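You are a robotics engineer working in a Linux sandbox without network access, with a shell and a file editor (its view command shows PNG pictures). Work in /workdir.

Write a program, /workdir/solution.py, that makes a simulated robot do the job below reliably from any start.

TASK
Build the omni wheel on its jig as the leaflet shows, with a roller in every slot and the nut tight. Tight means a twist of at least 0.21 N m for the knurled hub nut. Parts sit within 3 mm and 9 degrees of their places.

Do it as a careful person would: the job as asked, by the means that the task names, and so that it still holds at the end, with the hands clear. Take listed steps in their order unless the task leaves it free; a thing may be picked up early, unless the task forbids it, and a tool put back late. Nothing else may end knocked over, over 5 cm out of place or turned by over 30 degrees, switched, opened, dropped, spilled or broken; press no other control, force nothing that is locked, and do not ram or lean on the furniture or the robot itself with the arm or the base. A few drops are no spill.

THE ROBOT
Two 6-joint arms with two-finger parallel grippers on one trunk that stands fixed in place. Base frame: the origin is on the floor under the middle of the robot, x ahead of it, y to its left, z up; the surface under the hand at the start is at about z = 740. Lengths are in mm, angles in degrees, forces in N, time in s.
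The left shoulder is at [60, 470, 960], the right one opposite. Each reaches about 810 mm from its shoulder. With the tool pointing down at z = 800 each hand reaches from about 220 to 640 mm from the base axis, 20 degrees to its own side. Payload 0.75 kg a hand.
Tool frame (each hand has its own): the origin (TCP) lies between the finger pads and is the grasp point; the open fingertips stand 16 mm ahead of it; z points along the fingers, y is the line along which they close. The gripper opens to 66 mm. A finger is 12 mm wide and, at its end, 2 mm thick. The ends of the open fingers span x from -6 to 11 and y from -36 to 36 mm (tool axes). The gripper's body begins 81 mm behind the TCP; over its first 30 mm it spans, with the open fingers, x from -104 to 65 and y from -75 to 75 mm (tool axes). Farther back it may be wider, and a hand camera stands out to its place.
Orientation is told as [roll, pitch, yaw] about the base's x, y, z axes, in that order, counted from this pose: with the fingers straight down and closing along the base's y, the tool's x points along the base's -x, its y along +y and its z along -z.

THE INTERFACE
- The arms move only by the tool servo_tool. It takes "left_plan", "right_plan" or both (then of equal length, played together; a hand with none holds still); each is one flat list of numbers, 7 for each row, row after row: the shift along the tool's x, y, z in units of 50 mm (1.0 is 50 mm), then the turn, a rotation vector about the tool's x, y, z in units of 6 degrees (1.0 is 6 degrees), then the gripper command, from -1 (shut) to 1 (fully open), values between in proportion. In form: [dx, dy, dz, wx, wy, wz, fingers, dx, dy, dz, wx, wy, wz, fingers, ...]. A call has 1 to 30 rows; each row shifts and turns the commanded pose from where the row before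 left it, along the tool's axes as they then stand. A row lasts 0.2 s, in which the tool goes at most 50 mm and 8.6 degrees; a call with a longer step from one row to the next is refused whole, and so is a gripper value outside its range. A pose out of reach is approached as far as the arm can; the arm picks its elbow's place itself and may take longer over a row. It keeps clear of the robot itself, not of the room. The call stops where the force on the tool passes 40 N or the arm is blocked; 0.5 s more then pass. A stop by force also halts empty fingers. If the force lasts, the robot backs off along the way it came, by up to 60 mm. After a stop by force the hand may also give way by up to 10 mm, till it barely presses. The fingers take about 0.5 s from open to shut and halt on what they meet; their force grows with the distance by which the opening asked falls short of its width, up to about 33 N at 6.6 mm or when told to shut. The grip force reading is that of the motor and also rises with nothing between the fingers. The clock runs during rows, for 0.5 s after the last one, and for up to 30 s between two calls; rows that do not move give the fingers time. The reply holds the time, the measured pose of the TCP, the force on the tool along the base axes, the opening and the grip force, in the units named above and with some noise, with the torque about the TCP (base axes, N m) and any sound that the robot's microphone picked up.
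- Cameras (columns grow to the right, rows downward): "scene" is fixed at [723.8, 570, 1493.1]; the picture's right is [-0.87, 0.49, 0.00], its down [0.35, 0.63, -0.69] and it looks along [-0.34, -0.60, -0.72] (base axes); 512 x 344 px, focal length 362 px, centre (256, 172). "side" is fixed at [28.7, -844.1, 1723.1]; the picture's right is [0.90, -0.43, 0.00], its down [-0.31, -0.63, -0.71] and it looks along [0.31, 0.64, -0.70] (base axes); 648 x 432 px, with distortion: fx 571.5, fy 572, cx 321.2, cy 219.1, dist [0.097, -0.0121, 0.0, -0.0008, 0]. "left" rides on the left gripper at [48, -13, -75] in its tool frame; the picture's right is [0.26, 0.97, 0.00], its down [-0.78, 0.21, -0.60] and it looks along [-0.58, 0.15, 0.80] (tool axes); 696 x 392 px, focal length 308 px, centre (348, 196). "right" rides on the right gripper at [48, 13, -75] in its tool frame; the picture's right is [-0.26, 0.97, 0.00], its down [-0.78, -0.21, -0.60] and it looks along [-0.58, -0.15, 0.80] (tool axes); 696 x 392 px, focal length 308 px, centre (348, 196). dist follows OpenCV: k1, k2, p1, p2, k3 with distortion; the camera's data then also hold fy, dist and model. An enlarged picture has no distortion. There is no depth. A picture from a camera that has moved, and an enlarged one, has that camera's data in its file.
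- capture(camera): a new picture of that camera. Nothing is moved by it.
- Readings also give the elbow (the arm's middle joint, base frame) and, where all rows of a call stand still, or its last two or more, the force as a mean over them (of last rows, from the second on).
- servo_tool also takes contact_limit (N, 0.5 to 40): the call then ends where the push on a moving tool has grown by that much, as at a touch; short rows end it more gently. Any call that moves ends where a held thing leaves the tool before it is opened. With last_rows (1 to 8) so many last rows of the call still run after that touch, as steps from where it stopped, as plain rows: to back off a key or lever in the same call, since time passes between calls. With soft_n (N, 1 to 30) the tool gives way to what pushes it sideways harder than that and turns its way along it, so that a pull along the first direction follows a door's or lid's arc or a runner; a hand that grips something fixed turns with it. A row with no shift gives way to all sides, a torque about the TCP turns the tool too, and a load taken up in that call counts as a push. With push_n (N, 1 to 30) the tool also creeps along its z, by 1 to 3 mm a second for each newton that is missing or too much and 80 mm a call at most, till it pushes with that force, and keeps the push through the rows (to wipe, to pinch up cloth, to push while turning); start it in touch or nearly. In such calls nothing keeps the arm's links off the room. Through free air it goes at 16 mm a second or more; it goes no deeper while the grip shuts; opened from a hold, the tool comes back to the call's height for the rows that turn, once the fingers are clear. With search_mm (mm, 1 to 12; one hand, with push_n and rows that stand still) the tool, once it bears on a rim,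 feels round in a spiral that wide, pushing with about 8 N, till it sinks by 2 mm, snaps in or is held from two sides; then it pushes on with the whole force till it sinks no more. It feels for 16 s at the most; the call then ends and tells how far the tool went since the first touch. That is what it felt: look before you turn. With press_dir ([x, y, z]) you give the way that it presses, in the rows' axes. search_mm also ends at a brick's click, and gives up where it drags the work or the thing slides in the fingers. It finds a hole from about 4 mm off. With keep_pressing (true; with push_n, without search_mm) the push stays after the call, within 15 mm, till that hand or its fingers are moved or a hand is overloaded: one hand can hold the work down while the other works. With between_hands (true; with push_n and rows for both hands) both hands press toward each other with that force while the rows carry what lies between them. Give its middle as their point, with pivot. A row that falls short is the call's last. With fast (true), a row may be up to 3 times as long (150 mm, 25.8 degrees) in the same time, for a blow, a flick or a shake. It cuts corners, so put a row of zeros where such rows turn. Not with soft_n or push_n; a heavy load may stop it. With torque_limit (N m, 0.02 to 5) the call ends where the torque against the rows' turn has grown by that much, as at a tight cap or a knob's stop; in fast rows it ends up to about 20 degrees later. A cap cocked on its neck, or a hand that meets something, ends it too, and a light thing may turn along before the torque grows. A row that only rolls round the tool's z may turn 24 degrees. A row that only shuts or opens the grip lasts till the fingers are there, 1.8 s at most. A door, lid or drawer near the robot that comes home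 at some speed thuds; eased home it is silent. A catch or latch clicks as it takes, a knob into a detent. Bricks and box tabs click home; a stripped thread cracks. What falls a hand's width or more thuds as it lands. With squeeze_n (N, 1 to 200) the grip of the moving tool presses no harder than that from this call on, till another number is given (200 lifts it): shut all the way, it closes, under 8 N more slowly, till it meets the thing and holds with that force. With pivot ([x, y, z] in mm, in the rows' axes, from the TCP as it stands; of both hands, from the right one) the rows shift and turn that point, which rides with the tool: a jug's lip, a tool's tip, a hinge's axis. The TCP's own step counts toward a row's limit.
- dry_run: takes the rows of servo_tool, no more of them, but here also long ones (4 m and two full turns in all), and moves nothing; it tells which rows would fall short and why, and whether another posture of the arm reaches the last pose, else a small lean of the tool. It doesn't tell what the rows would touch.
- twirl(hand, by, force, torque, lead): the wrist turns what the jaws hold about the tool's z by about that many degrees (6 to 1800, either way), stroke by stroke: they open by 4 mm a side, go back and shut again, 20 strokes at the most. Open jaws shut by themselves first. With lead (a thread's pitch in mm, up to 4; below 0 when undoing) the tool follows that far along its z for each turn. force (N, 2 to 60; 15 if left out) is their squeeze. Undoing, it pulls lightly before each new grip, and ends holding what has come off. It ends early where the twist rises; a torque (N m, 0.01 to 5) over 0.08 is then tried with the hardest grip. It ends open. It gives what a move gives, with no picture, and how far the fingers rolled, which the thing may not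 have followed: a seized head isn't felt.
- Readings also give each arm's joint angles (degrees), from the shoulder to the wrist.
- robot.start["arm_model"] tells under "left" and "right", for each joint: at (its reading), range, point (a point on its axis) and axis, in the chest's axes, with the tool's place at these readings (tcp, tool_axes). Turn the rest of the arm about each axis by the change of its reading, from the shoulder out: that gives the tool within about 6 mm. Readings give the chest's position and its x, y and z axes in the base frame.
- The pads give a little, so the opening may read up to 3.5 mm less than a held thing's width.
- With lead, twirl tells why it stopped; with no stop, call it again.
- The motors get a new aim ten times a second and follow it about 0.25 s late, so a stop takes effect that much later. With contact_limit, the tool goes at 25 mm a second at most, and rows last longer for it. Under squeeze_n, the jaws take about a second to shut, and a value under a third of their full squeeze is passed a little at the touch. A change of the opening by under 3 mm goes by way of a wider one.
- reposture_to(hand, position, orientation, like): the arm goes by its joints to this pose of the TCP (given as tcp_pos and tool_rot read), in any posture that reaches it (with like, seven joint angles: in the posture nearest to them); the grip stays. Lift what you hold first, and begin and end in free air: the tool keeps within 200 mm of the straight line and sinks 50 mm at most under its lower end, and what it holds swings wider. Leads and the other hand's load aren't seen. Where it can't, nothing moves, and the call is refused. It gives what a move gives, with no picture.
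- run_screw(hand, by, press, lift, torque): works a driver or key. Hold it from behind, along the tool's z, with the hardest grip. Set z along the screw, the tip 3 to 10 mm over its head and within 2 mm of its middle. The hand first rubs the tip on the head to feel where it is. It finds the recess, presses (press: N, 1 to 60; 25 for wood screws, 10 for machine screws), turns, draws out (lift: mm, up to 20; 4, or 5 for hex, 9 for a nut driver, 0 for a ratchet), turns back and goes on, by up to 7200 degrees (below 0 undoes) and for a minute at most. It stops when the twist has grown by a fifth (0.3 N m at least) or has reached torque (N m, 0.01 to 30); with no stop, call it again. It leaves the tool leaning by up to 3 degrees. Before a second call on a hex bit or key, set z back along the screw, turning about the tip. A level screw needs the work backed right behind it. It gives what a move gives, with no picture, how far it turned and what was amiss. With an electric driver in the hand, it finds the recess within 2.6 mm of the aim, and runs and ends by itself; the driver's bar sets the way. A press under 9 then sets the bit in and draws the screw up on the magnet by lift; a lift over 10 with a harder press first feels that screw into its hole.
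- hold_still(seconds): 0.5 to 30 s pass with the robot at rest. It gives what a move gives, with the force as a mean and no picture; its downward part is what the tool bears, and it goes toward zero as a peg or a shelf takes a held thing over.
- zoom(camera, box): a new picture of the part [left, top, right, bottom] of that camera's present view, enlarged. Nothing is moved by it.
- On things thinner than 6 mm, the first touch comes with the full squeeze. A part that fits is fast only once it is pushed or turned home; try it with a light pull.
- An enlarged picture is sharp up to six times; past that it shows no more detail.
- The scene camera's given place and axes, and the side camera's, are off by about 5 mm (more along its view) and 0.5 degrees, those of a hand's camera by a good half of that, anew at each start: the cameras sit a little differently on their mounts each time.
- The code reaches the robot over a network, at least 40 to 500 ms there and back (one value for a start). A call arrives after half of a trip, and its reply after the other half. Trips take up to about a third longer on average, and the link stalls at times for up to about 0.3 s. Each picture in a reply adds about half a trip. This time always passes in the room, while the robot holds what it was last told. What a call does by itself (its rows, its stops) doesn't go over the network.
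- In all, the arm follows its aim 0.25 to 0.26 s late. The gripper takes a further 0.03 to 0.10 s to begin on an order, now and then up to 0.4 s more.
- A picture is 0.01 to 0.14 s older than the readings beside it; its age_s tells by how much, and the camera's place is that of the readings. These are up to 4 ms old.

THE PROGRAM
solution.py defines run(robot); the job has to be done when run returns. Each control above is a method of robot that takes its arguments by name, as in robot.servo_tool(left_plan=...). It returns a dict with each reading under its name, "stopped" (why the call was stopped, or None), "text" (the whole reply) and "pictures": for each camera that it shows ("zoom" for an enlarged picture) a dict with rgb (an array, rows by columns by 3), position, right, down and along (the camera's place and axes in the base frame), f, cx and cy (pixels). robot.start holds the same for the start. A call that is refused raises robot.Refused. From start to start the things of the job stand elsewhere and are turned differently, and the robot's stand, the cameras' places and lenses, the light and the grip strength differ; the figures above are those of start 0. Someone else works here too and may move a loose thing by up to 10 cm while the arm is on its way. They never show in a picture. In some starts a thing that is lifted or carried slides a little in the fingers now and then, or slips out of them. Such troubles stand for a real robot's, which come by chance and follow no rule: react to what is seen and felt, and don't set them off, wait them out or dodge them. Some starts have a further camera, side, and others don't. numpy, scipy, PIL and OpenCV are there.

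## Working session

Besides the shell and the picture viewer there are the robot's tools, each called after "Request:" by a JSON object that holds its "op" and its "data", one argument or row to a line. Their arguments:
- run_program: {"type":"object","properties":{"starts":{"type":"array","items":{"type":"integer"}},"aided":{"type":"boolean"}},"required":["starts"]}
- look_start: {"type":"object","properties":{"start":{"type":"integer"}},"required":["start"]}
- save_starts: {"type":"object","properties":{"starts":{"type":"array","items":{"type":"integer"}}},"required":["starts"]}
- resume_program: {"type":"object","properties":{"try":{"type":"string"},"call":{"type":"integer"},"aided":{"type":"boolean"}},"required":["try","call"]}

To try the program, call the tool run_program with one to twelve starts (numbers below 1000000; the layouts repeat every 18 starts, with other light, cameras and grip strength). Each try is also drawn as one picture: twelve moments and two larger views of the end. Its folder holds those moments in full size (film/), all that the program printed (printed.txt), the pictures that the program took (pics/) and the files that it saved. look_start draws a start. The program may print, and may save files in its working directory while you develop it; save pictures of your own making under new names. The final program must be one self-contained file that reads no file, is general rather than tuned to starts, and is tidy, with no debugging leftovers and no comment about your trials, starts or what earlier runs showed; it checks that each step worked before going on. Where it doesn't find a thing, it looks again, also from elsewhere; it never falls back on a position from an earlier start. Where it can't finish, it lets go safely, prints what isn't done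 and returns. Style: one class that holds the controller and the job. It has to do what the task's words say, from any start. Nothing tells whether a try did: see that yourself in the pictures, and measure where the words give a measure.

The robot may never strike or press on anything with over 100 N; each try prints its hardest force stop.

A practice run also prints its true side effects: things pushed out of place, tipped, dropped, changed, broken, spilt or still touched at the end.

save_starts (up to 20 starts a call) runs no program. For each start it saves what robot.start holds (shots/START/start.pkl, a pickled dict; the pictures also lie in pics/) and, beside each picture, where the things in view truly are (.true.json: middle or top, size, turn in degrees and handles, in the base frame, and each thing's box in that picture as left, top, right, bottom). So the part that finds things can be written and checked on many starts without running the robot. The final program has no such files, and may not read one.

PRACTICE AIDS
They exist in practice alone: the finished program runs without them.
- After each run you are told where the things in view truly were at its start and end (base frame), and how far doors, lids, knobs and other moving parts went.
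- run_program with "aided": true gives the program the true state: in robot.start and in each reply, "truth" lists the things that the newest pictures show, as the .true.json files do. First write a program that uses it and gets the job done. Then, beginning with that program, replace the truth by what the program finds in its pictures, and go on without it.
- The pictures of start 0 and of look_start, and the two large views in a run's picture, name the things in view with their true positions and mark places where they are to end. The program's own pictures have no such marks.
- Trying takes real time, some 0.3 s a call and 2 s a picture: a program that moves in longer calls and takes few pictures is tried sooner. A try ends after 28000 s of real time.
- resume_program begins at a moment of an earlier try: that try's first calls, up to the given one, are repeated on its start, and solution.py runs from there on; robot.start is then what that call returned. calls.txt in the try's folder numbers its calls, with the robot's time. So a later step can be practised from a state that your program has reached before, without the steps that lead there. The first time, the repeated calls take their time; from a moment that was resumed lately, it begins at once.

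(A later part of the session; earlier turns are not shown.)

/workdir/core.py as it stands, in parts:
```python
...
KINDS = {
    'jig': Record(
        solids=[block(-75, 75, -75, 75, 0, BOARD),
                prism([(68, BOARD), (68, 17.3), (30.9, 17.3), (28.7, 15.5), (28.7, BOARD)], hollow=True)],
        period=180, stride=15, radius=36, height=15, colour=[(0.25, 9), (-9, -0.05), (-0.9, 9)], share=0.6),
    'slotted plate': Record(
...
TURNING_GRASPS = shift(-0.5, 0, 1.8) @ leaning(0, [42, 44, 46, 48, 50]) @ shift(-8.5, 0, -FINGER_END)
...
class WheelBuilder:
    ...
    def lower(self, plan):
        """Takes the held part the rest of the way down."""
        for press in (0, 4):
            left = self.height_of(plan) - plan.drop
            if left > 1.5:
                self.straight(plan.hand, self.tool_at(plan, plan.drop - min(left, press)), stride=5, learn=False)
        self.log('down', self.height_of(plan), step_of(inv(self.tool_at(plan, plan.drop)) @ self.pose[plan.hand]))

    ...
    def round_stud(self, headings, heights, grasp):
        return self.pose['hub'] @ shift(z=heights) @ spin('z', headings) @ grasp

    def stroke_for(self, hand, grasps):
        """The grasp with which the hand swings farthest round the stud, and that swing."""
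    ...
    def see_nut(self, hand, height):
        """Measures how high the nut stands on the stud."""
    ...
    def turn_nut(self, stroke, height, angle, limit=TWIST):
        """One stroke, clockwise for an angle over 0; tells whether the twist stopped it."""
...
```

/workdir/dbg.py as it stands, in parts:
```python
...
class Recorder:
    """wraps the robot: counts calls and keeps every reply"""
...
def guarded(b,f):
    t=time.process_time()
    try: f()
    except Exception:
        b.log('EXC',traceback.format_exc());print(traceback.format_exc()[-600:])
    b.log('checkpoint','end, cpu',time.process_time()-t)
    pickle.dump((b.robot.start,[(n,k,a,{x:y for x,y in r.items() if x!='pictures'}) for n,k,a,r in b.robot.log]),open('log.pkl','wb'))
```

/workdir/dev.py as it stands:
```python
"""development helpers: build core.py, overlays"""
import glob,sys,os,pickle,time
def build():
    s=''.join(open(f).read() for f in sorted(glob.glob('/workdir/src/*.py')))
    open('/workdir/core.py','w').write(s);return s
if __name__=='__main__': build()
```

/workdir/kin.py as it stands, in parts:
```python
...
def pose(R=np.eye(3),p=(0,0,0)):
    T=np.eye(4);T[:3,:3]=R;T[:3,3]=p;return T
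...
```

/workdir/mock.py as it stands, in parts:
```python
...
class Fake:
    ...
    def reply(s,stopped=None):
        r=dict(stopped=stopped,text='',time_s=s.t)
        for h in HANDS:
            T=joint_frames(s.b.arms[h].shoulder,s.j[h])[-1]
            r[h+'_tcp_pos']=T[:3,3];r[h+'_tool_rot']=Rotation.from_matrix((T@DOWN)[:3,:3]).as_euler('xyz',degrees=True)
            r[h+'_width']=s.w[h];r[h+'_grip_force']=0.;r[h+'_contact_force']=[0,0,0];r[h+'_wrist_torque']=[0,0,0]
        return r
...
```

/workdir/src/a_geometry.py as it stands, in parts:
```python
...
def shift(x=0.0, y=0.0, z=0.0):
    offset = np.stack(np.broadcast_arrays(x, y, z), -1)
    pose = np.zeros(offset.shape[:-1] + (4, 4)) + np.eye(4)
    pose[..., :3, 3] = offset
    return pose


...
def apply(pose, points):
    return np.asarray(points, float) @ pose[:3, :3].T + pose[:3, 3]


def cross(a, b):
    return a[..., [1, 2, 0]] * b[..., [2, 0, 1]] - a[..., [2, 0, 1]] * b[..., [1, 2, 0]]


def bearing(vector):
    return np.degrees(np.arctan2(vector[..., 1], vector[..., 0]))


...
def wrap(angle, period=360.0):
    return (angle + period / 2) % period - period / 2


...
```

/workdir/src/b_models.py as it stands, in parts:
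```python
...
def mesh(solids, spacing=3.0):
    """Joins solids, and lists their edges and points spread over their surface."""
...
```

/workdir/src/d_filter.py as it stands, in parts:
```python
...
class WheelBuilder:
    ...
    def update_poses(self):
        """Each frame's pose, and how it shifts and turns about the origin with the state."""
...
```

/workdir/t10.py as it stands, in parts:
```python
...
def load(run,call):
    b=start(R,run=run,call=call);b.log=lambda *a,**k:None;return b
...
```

View /workdir/start0/pics/000_scene.png

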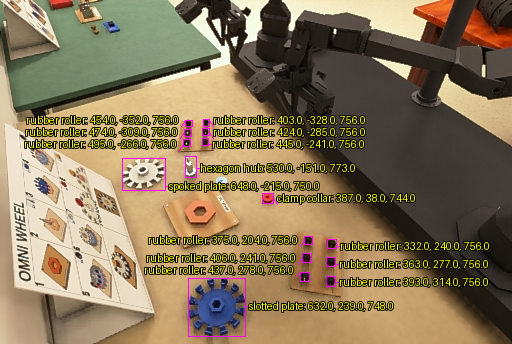

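```bash
cd /workdir && sed -n 305,316p runs/022_start34/calls.txt | cut -c1-200; python3 - <<'E'
import pickle
st,log=pickle.load(open('/workdir/runs/022_start34/log.pkl','rb'))
for n,k,a,r in log[309:314]:
    print(n,k,r.get('time_s'),r.get('truth'))
print(log[380][3]['text'])
E
grep -E "^3[01][0-9] " runs/022_start34/log.txt | cut -c1-220
```

```text
305 600.5 s zoom
306 605.7 s servo_tool
307 606.8 s servo_tool
308 608.4 s servo_tool
309 612.6 s servo_tool
310 613.9 s servo_tool
311 614.0 s zoom
312 614.1 s zoom
313 619.1 s servo_tool
314 620.1 s servo_tool
315 621.1 s servo_tool
316 622.8 s servo_tool
310 servo_tool 613.9 [{'name': 'hexagon hub', 'centre': [565.0, 0.0, 782.0], 'size': [32.0, 28.0, 67.0], 'yaw': -34.0, 'tilt': 0, 'foot_top_z': [749.0, 816.0]}, {'name': 'slotted plate', 'centre': [565.0, 0.0, 767.0], 'size': [118.0, 118.0, 16.0], 'yaw': -154.0, 'tilt': 0, 'foot_top_z': [759.0, 775.0]}, {'name': 'spoked plate', 'centre': [565.0, 0.0, 785.0], 'size': [118.0, 118.0, 20.0], 'yaw': -33.0, 'tilt': 0, 'foot_top_z': [775.0, 795.0]}, {'name': 'clamp collar', 'centre': [565.0, 0.0, 799.0], 'size': [30.0, 30.0, 9.0], 'yaw': 42.0, 'tilt': 0, 'foot_top_z': [795.0, 804.0]}, {'name': 'rubber roller', 'centre': [423.0, 322.0, 756.0], 'size': [22.0, 20.0, 20.0], 'yaw': -88.0, 'tilt': 4, 'foot_top_z': [745.0, 766.0]}, {'name': 'rubber roller', 'centre': [425.0, 274.0, 756.0], 'size': [22.0, 20.0, 20.0], 'yaw': -88.0, 'tilt': 4, 'foot_top_z': [745.0, 766.0]}, {'name': 'rubber roller', 'centre': [427.0, 226.0, 756.0], 'size': [22.0, 20.0, 20.0], 'yaw': -88.0, 'tilt': 4, 'foot_top_z': [745.0, 766.0]}, {'name': 'rubber roller', 'centre': [479.0, 324.0, 756.0], 'size': [22.0, 20.0, 20.0], 'yaw': -88.0, 'tilt': 4, 'foot_top_z': [745.0, 766.0]}, {'name': 'rubber roller', 'centre':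 [481.0, 276.0, 756.0], 'size': [22.0, 20.0, 20.0], 'yaw': -88.0, 'tilt': 4, 'foot_top_z': [745.0, 766.0]}, {'name': 'rubber roller', 'centre': [483.0, 228.0, 756.0], 'size': [22.0, 20.0, 20.0], 'yaw': -88.0, 'tilt': 4, 'foot_top_z': [745.0, 766.0]}, {'name': 'rubber roller', 'centre': [431.0, -254.0, 756.0], 'size': [22.0, 20.0, 20.0], 'yaw': -90.0, 'tilt': 4, 'foot_top_z': [745.0, 766.0]}, {'name': 'rubber roller', 'centre': [431.0, -302.0, 756.0], 'size': [22.0, 20.0, 20.0], 'yaw': -90.0, 'tilt': 4, 'foot_top_z': [745.0, 766.0]}, {'name': 'rubber roller', 'centre': [431.0, -350.0, 756.0], 'size': [22.0, 20.0, 20.0], 'yaw': -90.0, 'tilt': 4, 'foot_top_z': [745.0, 766.0]}, {'name': 'rubber roller', 'centre': [487.0, -254.0, 756.0], 'size': [22.0, 20.0, 20.0], 'yaw': -90.0, 'tilt': 4, 'foot_top_z': [745.0, 766.0]}, {'name': 'rubber roller', 'centre': [487.0, -302.0, 756.0], 'size': [22.0, 20.0, 20.0], 'yaw': -90.0, 'tilt': 4, 'foot_top_z': [745.0, 766.0]}, {'name': 'rubber roller', 'centre': [487.0, -350.0, 756.0], 'size': [22.0, 20.0, 20.0], 'yaw': -90.0, 'tilt': 4, 'foot_top_z': [745.0, 766.0]}]
311 zoom None [{'name': 'hexagon hub', 'centre': [565.0, 0.0, 782.0], 'size': [32.0, 28.0, 67.0], 'yaw': -34.0, 'tilt': 0, 'foot_top_z': [749.0, 816.0]}, {'name': 'slotted plate', 'centre': [565.0, 0.0, 767.0], 'size': [118.0, 118.0, 16.0], 'yaw': -154.0, 'tilt': 0, 'foot_top_z': [759.0, 775.0]}, {'name': 'spoked plate', 'centre': [565.0, 0.0, 785.0], 'size': [118.0, 118.0, 20.0], 'yaw': -33.0, 'tilt': 0, 'foot_top_z': [775.0, 795.0]}, {'name': 'clamp collar', 'centre': [565.0, 0.0, 799.0], 'size': [30.0, 30.0, 9.0], 'yaw': 42.0, 'tilt': 0, 'foot_top_z': [795.0, 804.0]}, {'name': 'rubber roller', 'centre': [423.0, 322.0, 756.0], 'size': [22.0, 20.0, 20.0], 'yaw': -88.0, 'tilt':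 4, 'foot_top_z': [745.0, 766.0]}, {'name': 'rubber roller', 'centre': [425.0, 274.0, 756.0], 'size': [22.0, 20.0, 20.0], 'yaw': -88.0, 'tilt': 4, 'foot_top_z': [745.0, 766.0]}, {'name': 'rubber roller', 'centre': [427.0, 226.0, 756.0], 'size': [22.0, 20.0, 20.0], 'yaw': -88.0, 'tilt': 4, 'foot_top_z': [745.0, 766.0]}, {'name': 'rubber roller', 'centre': [479.0, 324.0, 756.0], 'size': [22.0, 20.0, 20.0], 'yaw': -88.0, 'tilt': 4, 'foot_top_z': [745.0, 766.0]}, {'name': 'rubber roller', 'centre': [481.0, 276.0, 756.0], 'size': [22.0, 20.0, 20.0], 'yaw': -88.0, 'tilt': 4, 'foot_top_z': [745.0, 766.0]}, {'name': 'rubber roller', 'centre': [483.0, 228.0, 756.0], 'size': [22.0, 20.0, 20.0], 'yaw': -88.0, 'tilt': 4, 'foot_top_z': [745.0, 766.0]}, {'name': 'rubber roller', 'centre': [431.0, -254.0, 756.0], 'size': [22.0, 20.0, 20.0], 'yaw': -90.0, 'tilt': 4, 'foot_top_z': [745.0, 766.0]}, {'name': 'rubber roller', 'centre': [431.0, -302.0, 756.0], 'size': [22.0, 20.0, 20.0], 'yaw': -90.0, 'tilt': 4, 'foot_top_z': [745.0, 766.0]}, {'name': 'rubber roller', 'centre': [431.0, -350.0, 756.0], 'size': [22.0, 20.0, 20.0], 'yaw': -90.0, 'tilt': 4, 'foot_top_z': [745.0, 766.0]}, {'name': 'rubber roller', 'centre': [487.0, -254.0, 756.0], 'size': [22.0, 20.0, 20.0], 'yaw': -90.0, 'tilt': 4, 'foot_top_z': [745.0, 766.0]}, {'name': 'rubber roller', 'centre': [487.0, -302.0, 756.0], 'size': [22.0, 20.0, 20.0], 'yaw': -90.0, 'tilt': 4, 'foot_top_z': [745.0, 766.0]}, {'name': 'rubber roller', 'centre': [487.0, -350.0, 756.0], 'size': [22.0, 20.0, 20.0], 'yaw': -90.0, 'tilt': 4, 'foot_top_z': [745.0, 766.0]}]
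312 zoom None [{'name': 'hexagon hub', 'centre': [565.0, 0.0, 782.0], 'size': [32.0, 28.0, 67.0], 'yaw': -34.0, 'tilt': 0, 'foot_top_z': [749.0, 816.0]}, {'name': 'slotted plate', 'centre': [565.0, 0.0, 767.0], 'size': [118.0, 118.0, 16.0], 'yaw': -154.0, 'tilt': 0, 'foot_top_z': [759.0, 775.0]}, {'name': 'spoked plate', 'centre': [565.0, 0.0, 785.0], 'size': [118.0, 118.0, 20.0], 'yaw': -33.0, 'tilt': 0, 'foot_top_z': [775.0, 795.0]}, {'name': 'clamp collar', 'centre': [565.0, 0.0, 799.0], 'size': [30.0, 30.0, 9.0], 'yaw': 42.0, 'tilt': 0, 'foot_top_z': [795.0, 804.0]}, {'name': 'rubber roller', 'centre': [423.0, 322.0, 756.0], 'size': [22.0, 20.0, 20.0], 'yaw': -88.0, 'tilt': 4, 'foot_top_z': [745.0, 766.0]}, {'name': 'rubber roller', 'centre': [425.0, 274.0, 756.0], 'size': [22.0, 20.0, 20.0], 'yaw': -88.0, 'tilt': 4, 'foot_top_z': [745.0, 766.0]}, {'name': 'rubber roller', 'centre': [427.0, 226.0, 756.0], 'size': [22.0, 20.0, 20.0], 'yaw': -88.0, 'tilt': 4, 'foot_top_z': [745.0, 766.0]}, {'name': 'rubber roller', 'centre': [479.0, 324.0, 756.0], 'size': [22.0, 20.0, 20.0], 'yaw': -88.0, 'tilt': 4, 'foot_top_z': [745.0, 766.0]}, {'name': 'rubber roller', 'centre': [481.0, 276.0, 756.0], 'size': [22.0, 20.0, 20.0], 'yaw': -88.0, 'tilt': 4, 'foot_top_z': [745.0, 766.0]}, {'name': 'rubber roller', 'centre': [483.0, 228.0, 756.0], 'size': [22.0, 20.0, 20.0], 'yaw': -88.0, 'tilt': 4, 'foot_top_z': [745.0, 766.0]}, {'name': 'rubber roller', 'centre': [431.0, -254.0, 756.0], 'size': [22.0, 20.0, 20.0], 'yaw': -90.0, 'tilt': 4, 'foot_top_z': [745.0, 766.0]}, {'name': 'rubber roller', 'centre': [431.0, -302.0, 756.0], 'size': [22.0, 20.0, 20.0], 'yaw': -90.0, 'tilt': 4, 'foot_top_z': [745.0, 766.0]}, {'name': 'rubber roller', 'centre': [431.0, -350.0, 756.0], 'size': [22.0, 20.0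, 20.0], 'yaw': -90.0, 'tilt': 4, 'foot_top_z': [745.0, 766.0]}, {'name': 'rubber roller', 'centre': [487.0, -254.0, 756.0], 'size': [22.0, 20.0, 20.0], 'yaw': -90.0, 'tilt': 4, 'foot_top_z': [745.0, 766.0]}, {'name': 'rubber roller', 'centre': [487.0, -302.0, 756.0], 'size': [22.0, 20.0, 20.0], 'yaw': -90.0, 'tilt': 4, 'foot_top_z': [745.0, 766.0]}, {'name': 'rubber roller', 'centre': [487.0, -350.0, 756.0], 'size': [22.0, 20.0, 20.0], 'yaw': -90.0, 'tilt': 4, 'foot_top_z': [745.0, 766.0]}]
313 servo_tool 619.1 [{'name': 'hexagon hub', 'centre': [565.0, 0.0, 782.0], 'size': [32.0, 28.0, 67.0], 'yaw': -34.0, 'tilt': 0, 'foot_top_z': [749.0, 816.0]}, {'name': 'slotted plate', 'centre': [565.0, 0.0, 767.0], 'size': [118.0, 118.0, 16.0], 'yaw': -154.0, 'tilt': 0, 'foot_top_z': [759.0, 775.0]}, {'name': 'spoked plate', 'centre': [565.0, 0.0, 785.0], 'size': [118.0, 118.0, 20.0], 'yaw': -33.0, 'tilt': 0, 'foot_top_z': [775.0, 795.0]}, {'name': 'clamp collar', 'centre': [565.0, 0.0, 799.0], 'size': [30.0, 30.0, 9.0], 'yaw': 42.0, 'tilt': 0, 'foot_top_z': [795.0, 804.0]}, {'name': 'rubber roller', 'centre': [423.0, 322.0, 756.0], 'size': [22.0, 20.0, 20.0], 'yaw': -88.0, 'tilt': 4, 'foot_top_z': [745.0, 766.0]}, {'name': 'rubber roller', 'centre': [425.0, 274.0, 756.0], 'size': [22.0, 20.0, 20.0], 'yaw': -88.0, 'tilt': 4, 'foot_top_z': [745.0, 766.0]}, {'name': 'rubber roller', 'centre': [427.0, 226.0, 756.0], 'size': [22.0, 20.0, 20.0], 'yaw': -88.0, 'tilt': 4, 'foot_top_z': [745.0, 766.0]}, {'name': 'rubber roller', 'centre': [479.0, 324.0, 756.0], 'size': [22.0, 20.0, 20.0], 'yaw': -88.0, 'tilt': 4, 'foot_top_z': [745.0, 766.0]}, {'name': 'rubber roller', 'centre': [481.0, 276.0, 756.0], 'size': [22.0, 20.0, 20.0], 'yaw': -88.0, 'tilt': 4, 'foot_top_z': [745.0, 766.0]}, {'name':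 'rubber roller', 'centre': [483.0, 228.0, 756.0], 'size': [22.0, 20.0, 20.0], 'yaw': -88.0, 'tilt': 4, 'foot_top_z': [745.0, 766.0]}, {'name': 'rubber roller', 'centre': [431.0, -254.0, 756.0], 'size': [22.0, 20.0, 20.0], 'yaw': -90.0, 'tilt': 4, 'foot_top_z': [745.0, 766.0]}, {'name': 'rubber roller', 'centre': [431.0, -302.0, 756.0], 'size': [22.0, 20.0, 20.0], 'yaw': -90.0, 'tilt': 4, 'foot_top_z': [745.0, 766.0]}, {'name': 'rubber roller', 'centre': [431.0, -350.0, 756.0], 'size': [22.0, 20.0, 20.0], 'yaw': -90.0, 'tilt': 4, 'foot_top_z': [745.0, 766.0]}, {'name': 'rubber roller', 'centre': [487.0, -254.0, 756.0], 'size': [22.0, 20.0, 20.0], 'yaw': -90.0, 'tilt': 4, 'foot_top_z': [745.0, 766.0]}, {'name': 'rubber roller', 'centre': [487.0, -302.0, 756.0], 'size': [22.0, 20.0, 20.0], 'yaw': -90.0, 'tilt': 4, 'foot_top_z': [745.0, 766.0]}, {'name': 'rubber roller', 'centre': [487.0, -350.0, 756.0], 'size': [22.0, 20.0, 20.0], 'yaw': -90.0, 'tilt': 4, 'foot_top_z': [745.0, 766.0]}]
314 servo_tool 620.1 [{'name': 'hexagon hub', 'centre': [565.0, 0.0, 782.0], 'size': [32.0, 28.0, 67.0], 'yaw': -34.0, 'tilt': 0, 'foot_top_z': [749.0, 816.0]}, {'name': 'slotted plate', 'centre': [565.0, 0.0, 767.0], 'size': [118.0, 118.0, 16.0], 'yaw': -154.0, 'tilt': 0, 'foot_top_z': [759.0, 775.0]}, {'name': 'spoked plate', 'centre': [565.0, 0.0, 785.0], 'size': [118.0, 118.0, 20.0], 'yaw': -33.0, 'tilt': 0, 'foot_top_z': [775.0, 795.0]}, {'name': 'clamp collar', 'centre': [565.0, 0.0, 799.0], 'size': [30.0, 30.0, 9.0], 'yaw': 42.0, 'tilt': 0, 'foot_top_z': [795.0, 804.0]}, {'name': 'rubber roller', 'centre': [423.0, 322.0, 756.0], 'size': [22.0, 20.0, 20.0], 'yaw': -88.0, 'tilt': 4, 'foot_top_z': [745.0, 766.0]}, {'name': 'rubber roller', 'centre': [425.0, 274.0, 756.0], 'size': [22.0,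 20.0, 20.0], 'yaw': -88.0, 'tilt': 4, 'foot_top_z': [745.0, 766.0]}, {'name': 'rubber roller', 'centre': [427.0, 226.0, 756.0], 'size': [22.0, 20.0, 20.0], 'yaw': -88.0, 'tilt': 4, 'foot_top_z': [745.0, 766.0]}, {'name': 'rubber roller', 'centre': [479.0, 324.0, 756.0], 'size': [22.0, 20.0, 20.0], 'yaw': -88.0, 'tilt': 4, 'foot_top_z': [745.0, 766.0]}, {'name': 'rubber roller', 'centre': [481.0, 276.0, 756.0], 'size': [22.0, 20.0, 20.0], 'yaw': -88.0, 'tilt': 4, 'foot_top_z': [745.0, 766.0]}, {'name': 'rubber roller', 'centre': [483.0, 228.0, 756.0], 'size': [22.0, 20.0, 20.0], 'yaw': -88.0, 'tilt': 4, 'foot_top_z': [745.0, 766.0]}, {'name': 'rubber roller', 'centre': [431.0, -254.0, 756.0], 'size': [22.0, 20.0, 20.0], 'yaw': -90.0, 'tilt': 4, 'foot_top_z': [745.0, 766.0]}, {'name': 'rubber roller', 'centre': [431.0, -302.0, 756.0], 'size': [22.0, 20.0, 20.0], 'yaw': -90.0, 'tilt': 4, 'foot_top_z': [745.0, 766.0]}, {'name': 'rubber roller', 'centre': [431.0, -350.0, 756.0], 'size': [22.0, 20.0, 20.0], 'yaw': -90.0, 'tilt': 4, 'foot_top_z': [745.0, 766.0]}, {'name': 'rubber roller', 'centre': [487.0, -254.0, 756.0], 'size': [22.0, 20.0, 20.0], 'yaw': -90.0, 'tilt': 4, 'foot_top_z': [745.0, 766.0]}, {'name': 'rubber roller', 'centre': [487.0, -302.0, 756.0], 'size': [22.0, 20.0, 20.0], 'yaw': -90.0, 'tilt': 4, 'foot_top_z': [745.0, 766.0]}, {'name': 'rubber roller', 'centre': [487.0, -350.0, 756.0], 'size': [22.0, 20.0, 20.0], 'yaw': -90.0, 'tilt': 4, 'foot_top_z': [745.0, 766.0]}]
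time_s: 738.3
left_tcp_pos: [532.4, 142.2, 936.4]
left_tool_rot: [-10.7, -31.4, -71.1]
left_contact_force: [0.6, -0.3, 0.7]
left_mean force: [0.0, 0.13, -0.05]
left_wrist_torque: [-0.02, -0.02, 0.01]
left_width: 66.0
left_grip_force: 0.2
left_joint angles: [24.8, 37.1, 0.0, 64.2, 32.6, 67.7, -59.1]
left_elbow: [268.3, 377.0, 1161.0]
right_tcp_pos: [559.7, 9.9, 823.7]
right_tool_rot: [-9.7, -46.5, 71.5]
right_contact_force: [3.1, 1.1, -0.2]
right_mean force: [4.39, 3.06, -0.77]
right_wrist_torque: [0.03, -0.09, -0.02]
right_width: 28.0
right_grip_force: 20.7
right_joint angles: [40.0, 54.7, 0.0, 60.0, 35.2, 23.5, -54.6]
right_elbow: [276.3, -288.7, 1083.8]
right joints allow a turn about the tool's z of: [230.0, -120.0]
chest position: [-0.1, -0.2, 960.0]
chest axes: [[1.0, 0.0, 0.0], [0.0, 1.0, 0.0], [0.0, 0.0, 1.0]]
300 settle 1 0.64
301 grip [-0.48 0.89 -1.51] 27.90 20.90 -0.06
302 turn 78.00 lim 0.30 got 77.55 e [-0.09 0.20 1.28] M 0.11 w 27.40 21.00  
305 refine {jig:0.92 slotted plate:0.76 spoked plate:0.77 hub:0.00 nut:0.87}
305 nut 55.27 55.33 [0.39 0.44 0.41 -0.08 -0.17 -0.19] [-0.04 0.03 0.06 0.26 0.12 0.00]
307 settle 1 0.47
308 grip [0.02 0.84 -0.54] 28.10 21.00 0.05
309 turn 78.00 lim 0.30 got 77.75 e [-0.10 0.42 1.05] M 0.20 w 28.10 21.00  
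312 refine {jig:0.91 slotted plate:0.71 spoked plate:0.77 hub:0.00 nut:0.92}
312 nut 55.06 55.10 [0.38 0.47 0.41 -0.10 -0.15 -0.31] [-0.01 0.04 0.04 0.15 0.17 -0.00]
315 settle 2 0.84
316 grip [-0.04 -0.23 -0.85] 28.30 20.80 0.03
317 turn 78.00 lim 0.30 got 77.41 e [4.50 -1.81 2.94] M 0.23 w 25.10 21.00  
```

```bash
cd /workdir && cp -r src old/src_023pre && cat > nutexp.py <<'E'
from dbg import *
def load(robot,cls,run,call,ck):
    R=Recorder(robot,call)
    b=cls.__new__(cls);b.robot=R;b.models={kind: mesh(about.solids) for kind, about in KINDS.items()}
    b.__dict__.update(pickle.load(open(f'/workdir/runs/{run}/ck_{ck}.pkl','rb')))
    if call!=ck: b.__dict__.update(pickle.load(open(f'/workdir/runs/{run}/s/{call}.pkl','rb')))
    if not hasattr(b,'tries'): b.tries=Counter()
    b.update_poses();return b
class Exp(Dev):
    depth=0.0
    def true(s):
        out=[]
        for t in s.robot.truth or []:
            k={'hexagon hub':('H',60),'slotted plate':('L',30),'spoked plate':('P',30)}.get(t['name'])
            if k and abs(t['centre'][0]-565)<15 and abs(t['centre'][1])<15:
                out.append(f"{k[0]}({t['centre'][0]-565:.0f},{t['centre'][1]:.0f},{t['centre'][2]:.0f} y{wrap(t['yaw']-90,k[1]):.0f} t{t['tilt']})")
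        return ' '.join(out)
    def twist(s,hand):
        lever=(s.pose[hand][:3,3]-s.pose['hub'][:3,3])/1000
        return s.reply[hand+'_wrist_torque'][2]+cross(lever,np.array(s.reply[hand+'_contact_force']))[2]
    def log(s,*w,**k):
        if w[0]=='turn':
            _,angle,limit,st,level=w;hand=st.hand;r=s.reply
            head=bearing((inv(s.round_stud(st.middle,0,shift()))@s.pose[hand]@inv(st.grasp))[:2,0]);goal=s.round_stud(st.middle+head,level,st.grasp)
            e=apply(s.pose[hand],(8.5,0,16))-apply(goal,(8.5,0,16));e=e@s.round_stud(st.middle+head,0,shift())[:3,:3]
            snd=[l for l in r['text'].split('\n') if 'sound' in l.lower() or 'crack' in l.lower() or 'click' in l.lower()]
            w=('turn',angle,'lim',limit,'got',angle/2-head,'e',e,'M',s.twist(hand),'F',r[hand+'_contact_force'],'w',r[hand+'_width'],r[hand+'_grip_force'],'STOP' if r['stopped'] else '',' '.join(snd),s.true())
        super().log(*w,**k)
E
cat > solution.py <<'E'
import sys,os;sys.path.insert(0,'/workdir')
from nutexp import *
def run(robot):
    b=load(robot,Exp,'022_start34',312,405)
    def f():
        st=b.stroke_for('right',TURNING_GRASPS);b.log('stroke',st.span,st.middle,st.grasp[:3,2])
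        z=55.1
        for lim in (0.25,0.25,0.25,0.25,0.25,0.25,0.3,0.3,0.35,0.35,0.4,0.4,0.5):
            b.turn_nut(st,z,40,lim);z=b.see_nut('right',z)
        for lim in (0.15,0.2,0.25,0.3,0.35,0.4):
            b.turn_nut(st,z,-35,lim)
        z=b.see_nut('right',z)
    guarded(b,f)
E
python3 dev.py
```

```text
(no output)
```

Request:
{"op": "resume_program", "data": {
  "try": "022_start34",
  "call": 312,
  "aided": true
}}

```text
start 34: the program ran to its end; ended at 810 s after 116 calls; force stops 0; side effects: none; picture: runs/023_start34/film.png
truly, at the start (base frame, mm): hexagon hub middle [416.0, -2.0, 773.0], turned -42.0 degrees; slotted plate middle [603.0, 182.0, 748.0], turned -100.0 degrees; spoked plate middle [636.0, -177.0, 750.0], turned -102.0 degrees; clamp collar middle [428.0, 143.0, 744.0], turned -68.0 degrees; rubber roller middle [423.0, 322.0, 756.0], turned -88.0 degrees; rubber roller middle [425.0, 274.0, 756.0], turned -88.0 degrees; rubber roller middle [427.0, 226.0, 756.0], turned -88.0 degrees; rubber roller middle [479.0, 324.0, 756.0], turned -88.0 degrees; rubber roller middle [481.0, 276.0, 756.0], turned -88.0 degrees; rubber roller middle [483.0, 228.0, 756.0], turned -88.0 degrees; rubber roller middle [431.0, -254.0, 756.0], turned -90.0 degrees; rubber roller middle [431.0, -302.0, 756.0], turned -90.0 degrees; rubber roller middle [431.0, -350.0, 756.0], turned -90.0 degrees; rubber roller middle [487.0, -254.0, 756.0], turned -90.0 degrees; rubber roller middle [487.0, -302.0, 756.0], turned -90.0 degrees; rubber roller middle [487.0, -350.0, 756.0], turned -90.0 degrees
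truly, at the end (base frame, mm): hexagon hub middle [565.0, 0.0, 782.0], turned -27.0 degrees; slotted plate middle [565.0, 0.0, 767.0], turned -149.0 degrees; spoked plate middle [565.0, -1.0, 785.0], turned -30.0 degrees; clamp collar middle [565.0, 0.0, 799.0], turned 1.0 degrees; rubber roller middle [423.0, 322.0, 756.0], turned -88.0 degrees; rubber roller middle [425.0, 274.0, 756.0], turned -88.0 degrees; rubber roller middle [427.0, 226.0, 756.0], turned -88.0 degrees; rubber roller middle [479.0, 324.0, 756.0], turned -88.0 degrees; rubber roller middle [481.0, 276.0, 756.0], turned -88.0 degrees; rubber roller middle [483.0, 228.0, 756.0], turned -88.0 degrees; rubber roller middle [431.0, -254.0, 756.0], turned -90.0 degrees; rubber roller middle [431.0, -302.0, 756.0], turned -90.0 degrees; rubber roller middle [431.0, -350.0, 756.0], turned -90.0 degrees; rubber roller middle [487.0, -254.0, 756.0], turned -90.0 degrees; rubber roller middle [487.0, -302.0, 756.0], turned -90.0 degrees; rubber roller middle [487.0, -350.0, 756.0], turned -90.0 degrees
```

```bash
cd /workdir; grep -E "turn|nut |stroke|EXC|grip" runs/023_start34/log.txt | cut -c1-230
```

```text
312 stroke 83.00 13.90 [0.72 0.00 -0.69]
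315 grip [-0.13 0.18 -0.87] 29.00 20.60 0.07
316 turn 40 lim 0.25 got 39.86 e [0.34 0.37 1.30] M 0.22 F [-3.50 -5.40 2.10] w 28.60 21.30   H(0,0,783 y-4 t1) L(0,0,767 y-4 t1) P(0,-1,785 y-5 t1)
319 nut 55.10 55.07 [0.34 0.44 0.47 -0.07 -0.20 -0.26] [0.07 0.19 -0.03 0.18 0.07 0.00]
322 grip [0.54 0.54 1.15] 29.10 21.20 0.09
323 turn 40 lim 0.25 got 39.76 e [0.32 0.11 1.13] M 0.25 F [-4.30 -7.20 3.50] w 28.40 20.80   H(0,0,783 y-4 t0) L(0,0,767 y-5 t0) P(0,-1,785 y-6 t0)
326 nut 55.07 54.92 [0.34 0.47 0.53 -0.05 -0.16 -0.32] [0.04 0.15 -0.14 0.15 0.08 0.00]
328 grip [0.75 1.09 1.57] 29.20 20.90 -0.04
329 turn 40 lim 0.25 got 37.86 e [1.79 0.10 1.46] M -0.05 F [1.40 2.60 -0.10] w 28.40 21.10 STOP  H(0,0,783 y-4 t0) L(0,0,767 y-6 t0) P(0,-1,785 y-7 t0)
332 nut 54.92 54.81 [0.35 0.50 0.58 -0.03 -0.14 -0.53] [0.04 0.14 -0.11 0.17 -0.01 -0.00]
336 grip [-0.33 0.61 1.40] 28.80 21.20 -0.00
337 turn 40 lim 0.25 got 7.14 e [0.15 0.69 1.74] M -0.06 F [-3.80 -2.10 -0.40] w 28.60 21.50 STOP  H(0,0,783 y-3 t0) L(0,0,767 y-5 t0) P(0,-1,785 y-6 t0)
340 nut 54.81 54.69 [0.36 0.54 0.63 -0.02 -0.14 -0.43] [0.06 0.16 -0.12 0.31 -0.03 -0.00]
342 grip [1.16 0.77 0.94] 28.60 21.10 -0.02
343 turn 40 lim 0.25 got 14.80 e [0.96 -0.32 0.67] M -0.05 F [-2.70 -1.80 -0.40] w 28.50 20.90 STOP  H(0,0,783 y-4 t1) L(0,0,767 y-6 t1) P(0,-1,785 y-7 t1)
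346 nut 54.69 54.63 [0.37 0.58 0.67 -0.01 -0.14 -0.61] [0.06 0.10 -0.06 0.15 0.03 -0.00]
348 grip [0.67 0.01 0.89] 29.10 21.10 -0.09
349 turn 40 lim 0.25 got 39.84 e [1.06 -0.13 0.97] M 0.21 F [-5.00 -6.80 2.10] w 28.70 20.90   H(0,0,783 y-4 t0) L(0,0,767 y-6 t0) P(0,-1,785 y-7 t0)
352 nut 54.63 54.61 [0.38 0.62 0.71 0.01 -0.12 -0.57] [-0.03 0.09 -0.02 0.13 0.02 0.00]
355 grip [0.17 0.02 1.64] 29.50 20.70 -0.11
356 turn 40 lim 0.30 got 16.42 e [0.76 -0.06 1.23] M -0.03 F [-1.90 -2.10 -0.60] w 28.60 21.60 STOP  H(0,-1,783 y-3 t1) L(0,0,767 y-6 t1) P(0,-1,785 y-7 t1)
359 nut 54.61 54.51 [0.39 0.63 0.75 0.04 -0.11 -0.59] [0.04 0.07 -0.10 0.07 0.03 -0.00]
361 grip [0.23 -0.01 0.25] 29.10 21.40 0.07
362 turn 40 lim 0.30 got 39.71 e [-1.06 -0.05 0.71] M 0.16 F [-4.30 -7.80 3.00] w 28.90 21.20   H(0,0,783 y-4 t0) L(0,0,767 y-7 t0) P(0,-1,785 y-8 t0)
365 nut 54.51 54.53 [0.40 0.66 0.79 0.06 -0.10 -0.64] [-0.00 0.06 0.02 0.02 0.02 0.00]
368 grip [-0.39 0.85 1.21] 29.20 20.90 -0.11
369 turn 40 lim 0.35 got 39.83 e [0.02 -0.14 0.63] M 0.24 F [-4.90 -6.80 3.00] w 28.80 20.80   H(0,0,782 y-4 t0) L(0,0,767 y-7 t0) P(0,-1,785 y-8 t0)
372 nut 54.53 54.49 [0.41 0.70 0.83 0.07 -0.11 -0.64] [-0.00 0.09 -0.04 0.10 -0.07 0.00]
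375 grip [-0.06 0.88 -0.60] 29.30 21.00 0.03
376 turn 40 lim 0.35 got 40.10 e [0.70 -0.32 1.13] M 0.17 F [-3.30 -6.00 3.20] w 29.20 21.10   H(0,0,783 y-4 t1) L(0,0,767 y-7 t1) P(0,-1,785 y-8 t1)
379 nut 54.49 54.45 [0.42 0.73 0.87 0.08 -0.11 -0.51] [-0.01 0.07 -0.03 0.05 -0.01 0.00]
382 grip [1.39 0.91 1.60] 29.30 21.20 0.09
383 turn 40 lim 0.40 got 40.23 e [0.75 -0.17 1.02] M 0.19 F [-5.50 -6.60 4.40] w 29.00 21.30   H(0,0,783 y-4 t0) L(0,0,767 y-7 t0) P(0,-1,785 y-9 t0)
386 nut 54.45 54.44 [0.43 0.74 0.91 0.11 -0.11 -0.58] [-0.01 0.05 -0.02 0.02 -0.01 0.00]
389 grip [0.47 -0.13 -0.92] 29.10 21.50 0.09
390 turn 40 lim 0.40 got 39.90 e [0.78 -0.55 1.54] M 0.24 F [-5.80 -6.70 3.70] w 29.00 20.80   H(0,0,783 y-4 t1) L(0,0,767 y-8 t1) P(0,-1,785 y-9 t1)
393 nut 54.44 54.43 [0.44 0.78 0.95 0.10 -0.10 -0.60] [-0.02 0.07 -0.01 0.03 -0.02 -0.00]
395 grip [-0.43 0.90 1.09] 29.10 21.40 -0.09
396 turn 40 lim 0.50 got 39.64 e [-0.21 -0.20 1.02] M 0.27 F [-5.90 -6.80 3.60] w 29.00 21.20   H(0,0,783 y-4 t0) L(0,0,767 y-8 t0) P(0,-1,785 y-9 t0)
399 nut 54.43 54.41 [0.44 0.81 0.98 0.10 -0.09 -0.72] [-0.01 0.06 -0.02 0.03 0.01 -0.00]
401 grip [-0.15 -1.29 -0.91] 29.20 21.00 0.02
402 turn -35 lim 0.15 got -7.56 e [-0.02 -1.21 0.72] M 0.04 F [-0.10 -0.90 0.00] w 29.40 21.20 STOP  H(0,-1,783 y3 t1) L(0,0,767 y-1 t1) P(1,-1,785 y-2 t1)
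405 grip [-0.27 0.50 0.32] 28.70 20.90 0.07
406 turn -35 lim 0.20 got -1.79 e [-0.74 -0.71 1.13] M 0.08 F [-4.80 -7.30 0.60] w 28.60 21.60 STOP  H(0,-1,783 y2 t1) L(0,-1,767 y-2 t1) P(0,-1,785 y-3 t1)
410 grip [-0.05 0.18 -0.57] 28.70 21.00 -0.08
411 turn -35 lim 0.25 got -3.74 e [-0.49 -0.70 0.70] M 0.11 F [-4.30 -6.40 1.70] w 28.70 21.20 STOP  H(0,-1,783 y2 t0) L(0,-1,767 y-2 t0) P(1,-1,785 y-3 t0)
414 grip [0.77 0.62 -0.20] 28.40 20.60 0.08
415 turn -35 lim 0.30 got -8.79 e [0.56 -0.02 0.85] M 0.07 F [-4.20 -6.10 -0.50] w 28.50 21.00 STOP  H(0,0,783 y3 t0) L(0,0,767 y-1 t0) P(0,-1,785 y-2 t0)
418 grip [0.88 1.02 0.41] 29.30 21.00 0.03
419 turn -35 lim 0.35 got -35.55 e [1.93 -0.08 0.94] M -0.21 F [-8.30 -5.50 1.90] w 28.30 21.60   H(0,0,783 y4 t1) L(0,0,767 y1 t1) P(1,-1,785 y0 t1)
424 grip [-0.07 -0.26 0.07] 28.60 21.00 0.10
425 turn -35 lim 0.40 got -35.90 e [0.95 -0.23 0.85] M -0.28 F [-8.30 -5.80 1.30] w 28.40 21.70   H(0,-1,783 y4 t1) L(0,0,767 y2 t1) P(1,-1,785 y1 t1)
428 nut 54.41 54.49 [0.48 0.85 1.01 0.12 -0.11 -0.91] [0.03 0.06 0.09 0.25 -0.16 -0.00]
```

```bash
cd /workdir && cat > /tmp/yaw.py <<'E'
import pickle,glob,sys,numpy as np
wrap=lambda a,p:(a+p/2)%p-p/2
for d in sorted(sum((glob.glob(f'/workdir/runs/{p}_*') for p in sys.argv[1:]),[])):
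    try: st,log=pickle.load(open(d+'/log.pkl','rb'))
    except Exception: continue
    rows=[]
    for n,k,a,r in log:
        if 'torque_limit' in a and r.get('truth'):
            t={x['name']:x for x in r['truth']}
            if all(q in t for q in('hexagon hub','slotted plate','spoked plate')):
                H=wrap(t['hexagon hub']['yaw']-90,60);L=wrap(t['slotted plate']['yaw']-90,30);P=wrap(t['spoked plate']['yaw']-90,30)
                rows.append((H,L-H,P-H))
    if rows:
        r=np.array(rows);i=np.linspace(0,len(r)-1,7).astype(int)
        print(d[-11:],len(r),'L-H',r[i,1],'P-H',r[i,2],'min',r[:,1].min(),r[:,2].min())
E
python3 /tmp/yaw.py 019 020 021 022
```

```text
/021_start3 37 L-H [ -9.  -9.  -9. -10. -10. -10. -10.] P-H [1. 1. 1. 0. 0. 0. 0.] min -10.0 0.0
021_start34 35 L-H [ -6.  -7.  -7.  -7.  -7.  -6. -10.] P-H [ -8.  -9.  -9.  -9.  -9.  -8. -12.] min -10.0 -12.0
/021_start5 39 L-H [ 12.  12.  12.  12.  12.  12. -15.] P-H [ -8.  -8.  -8.  -8.  -8.  -8. -35.] min -15.0 -35.0
/021_start6 36 L-H [-4. -3. -3. -3. -3. -3. -5.] P-H [3. 4. 4. 4. 4. 4. 2.] min -5.0 2.0
/021_start7 38 L-H [-1. -1. -2. -2. -1. -1. -2.] P-H [14. 14. 13. 13. 14. 14. 13.] min -3.0 12.0
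/021_start8 36 L-H [11. 11. 12. 12. 12. 12. 11.] P-H [13. 13. 14. 14. 14. 14. 13.] min 11.0 13.0
022_start15 42 L-H [ 1.  1.  0.  0. -2. -6. -3.] P-H [ 1.  1.  0.  0. -3. -7. -3.] min -7.0 -8.0
022_start16 44 L-H [-2.  0. -2. -1. -4. -6. -3.] P-H [-2.  0. -2. -1. -3. -5. -2.] min -6.0 -5.0
022_start34 51 L-H [ 1.  1.  0.  0. -2. -4. -1.] P-H [ 2.  2.  1.  2. -1. -3.  0.] min -4.0 -3.0
022_start39 32 L-H [-1. -1. -2. -3. -4. -4. -7.] P-H [-1. -2. -3. -4. -4. -4. -7.] min -7.0 -7.0
022_start41 31 L-H [ 0. -1. -2. -1. -2. -6. -7.] P-H [ 1. -1. -2. -1. -3. -7. -8.] min -7.0 -8.0
022_start42 32 L-H [ 0. -1. -2. -2. -5. -5. -7.] P-H [ 0. -1. -2. -2. -5. -5. -7.] min -7.0 -7.0
022_start43 30 L-H [ 2.  2. -1. -2. -1. -3. -7.] P-H [ 2.  2. -1. -2. -2. -3. -7.] min -7.0 -7.0
022_start44 32 L-H [-3. -3. -3. -4. -4. -3. -6.] P-H [-3. -3. -3. -4. -4. -3. -6.] min -6.0 -6.0
022_start48 33 L-H [5. 4. 4. 3. 3. 3. 0.] P-H [5. 5. 4. 4. 3. 3. 0.] min 0.0 0.0
/022_start5 43 L-H [ 0. -4. -4. -5. -6. -7. -3.] P-H [  0.  -5.  -7.  -9.  15.  14. -11.] min -7.0 -15.0
```

```bash
cd /workdir && for d in runs/022_start{15,16,34,39,41,42,43,44,48,5}; do echo -n "$d "; grep -E "^[0-9]+ nut " $d/log.txt | tr -d '[]' | awk '{printf "%.2f(%.2f) ", $4+$7,$7}' | awk '{n=NF; s=$1" "$2" ... "; for(i=(n>9?n-8:1);i<=n;i++) s=s" "$i; print s}'; done
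```

```text
runs/022_start15 62.40(0.37) 62.20(0.37) ...  54.86(0.39) 54.71(0.42) 54.80(0.45) 54.82(0.47) 54.72(0.47) 54.77(0.48) 54.84(0.49) 54.93(0.50) 55.05(0.50)
runs/022_start16 62.12(0.26) 61.87(0.26) ...  54.85(0.29) 54.65(0.32) 54.64(0.36) 54.65(0.40) 54.71(0.43) 54.77(0.47) 54.84(0.48) 54.97(0.51) 55.09(0.53)
runs/022_start34 62.21(0.28) 62.03(0.30) ...  55.44(0.58) 55.34(0.63) 55.33(0.66) 55.33(0.70) 55.31(0.74) 55.35(0.79) 55.31(0.82) 55.28(0.84) 55.29(0.87)
runs/022_start39 62.53(0.32) 62.11(0.32) ...  56.74(0.32) 55.98(0.32) 55.33(0.33) 55.04(0.34) 54.86(0.34) 54.94(0.39) 54.91(0.38) 54.87(0.38) 54.80(0.40)
runs/022_start41 62.22(0.38) 62.03(0.38) ...  59.78(0.42) 58.97(0.42) 58.22(0.42) 57.44(0.42) 56.69(0.43) 55.90(0.46) 55.24(0.48) 55.15(0.49) 55.12(0.52)
runs/022_start42 62.14(0.33) 62.00(0.32) ...  57.07(0.33) 56.21(0.36) 55.38(0.39) 55.14(0.42) 54.91(0.43) 54.79(0.45) 54.69(0.46) 54.66(0.47) 54.60(0.47)
runs/022_start43 62.14(0.38) 62.05(0.38) ...  58.76(0.37) 58.01(0.37) 57.19(0.36) 56.35(0.38) 55.57(0.41) 55.30(0.44) 55.09(0.48) 54.92(0.50) 54.85(0.52)
runs/022_start44 62.15(0.39) 61.87(0.39) ...  56.34(0.38) 55.65(0.39) 55.37(0.39) 55.12(0.39) 54.87(0.38) 54.71(0.38) 54.69(0.40) 54.66(0.40) 54.65(0.40)
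runs/022_start48 62.07(0.27) 61.90(0.27) ...  57.93(0.28) 57.24(0.29) 56.47(0.29) 55.72(0.29) 54.90(0.29) 54.84(0.29) 54.79(0.29) 54.65(0.33) 54.56(0.33)
runs/022_start5 62.34(0.32) 62.13(0.33) ...  55.04(0.58) 55.06(0.61) 55.02(0.64) 55.12(0.65) 55.10(0.68) 55.18(0.70) 55.21(0.71) 55.24(0.72) 55.27(0.72)
```

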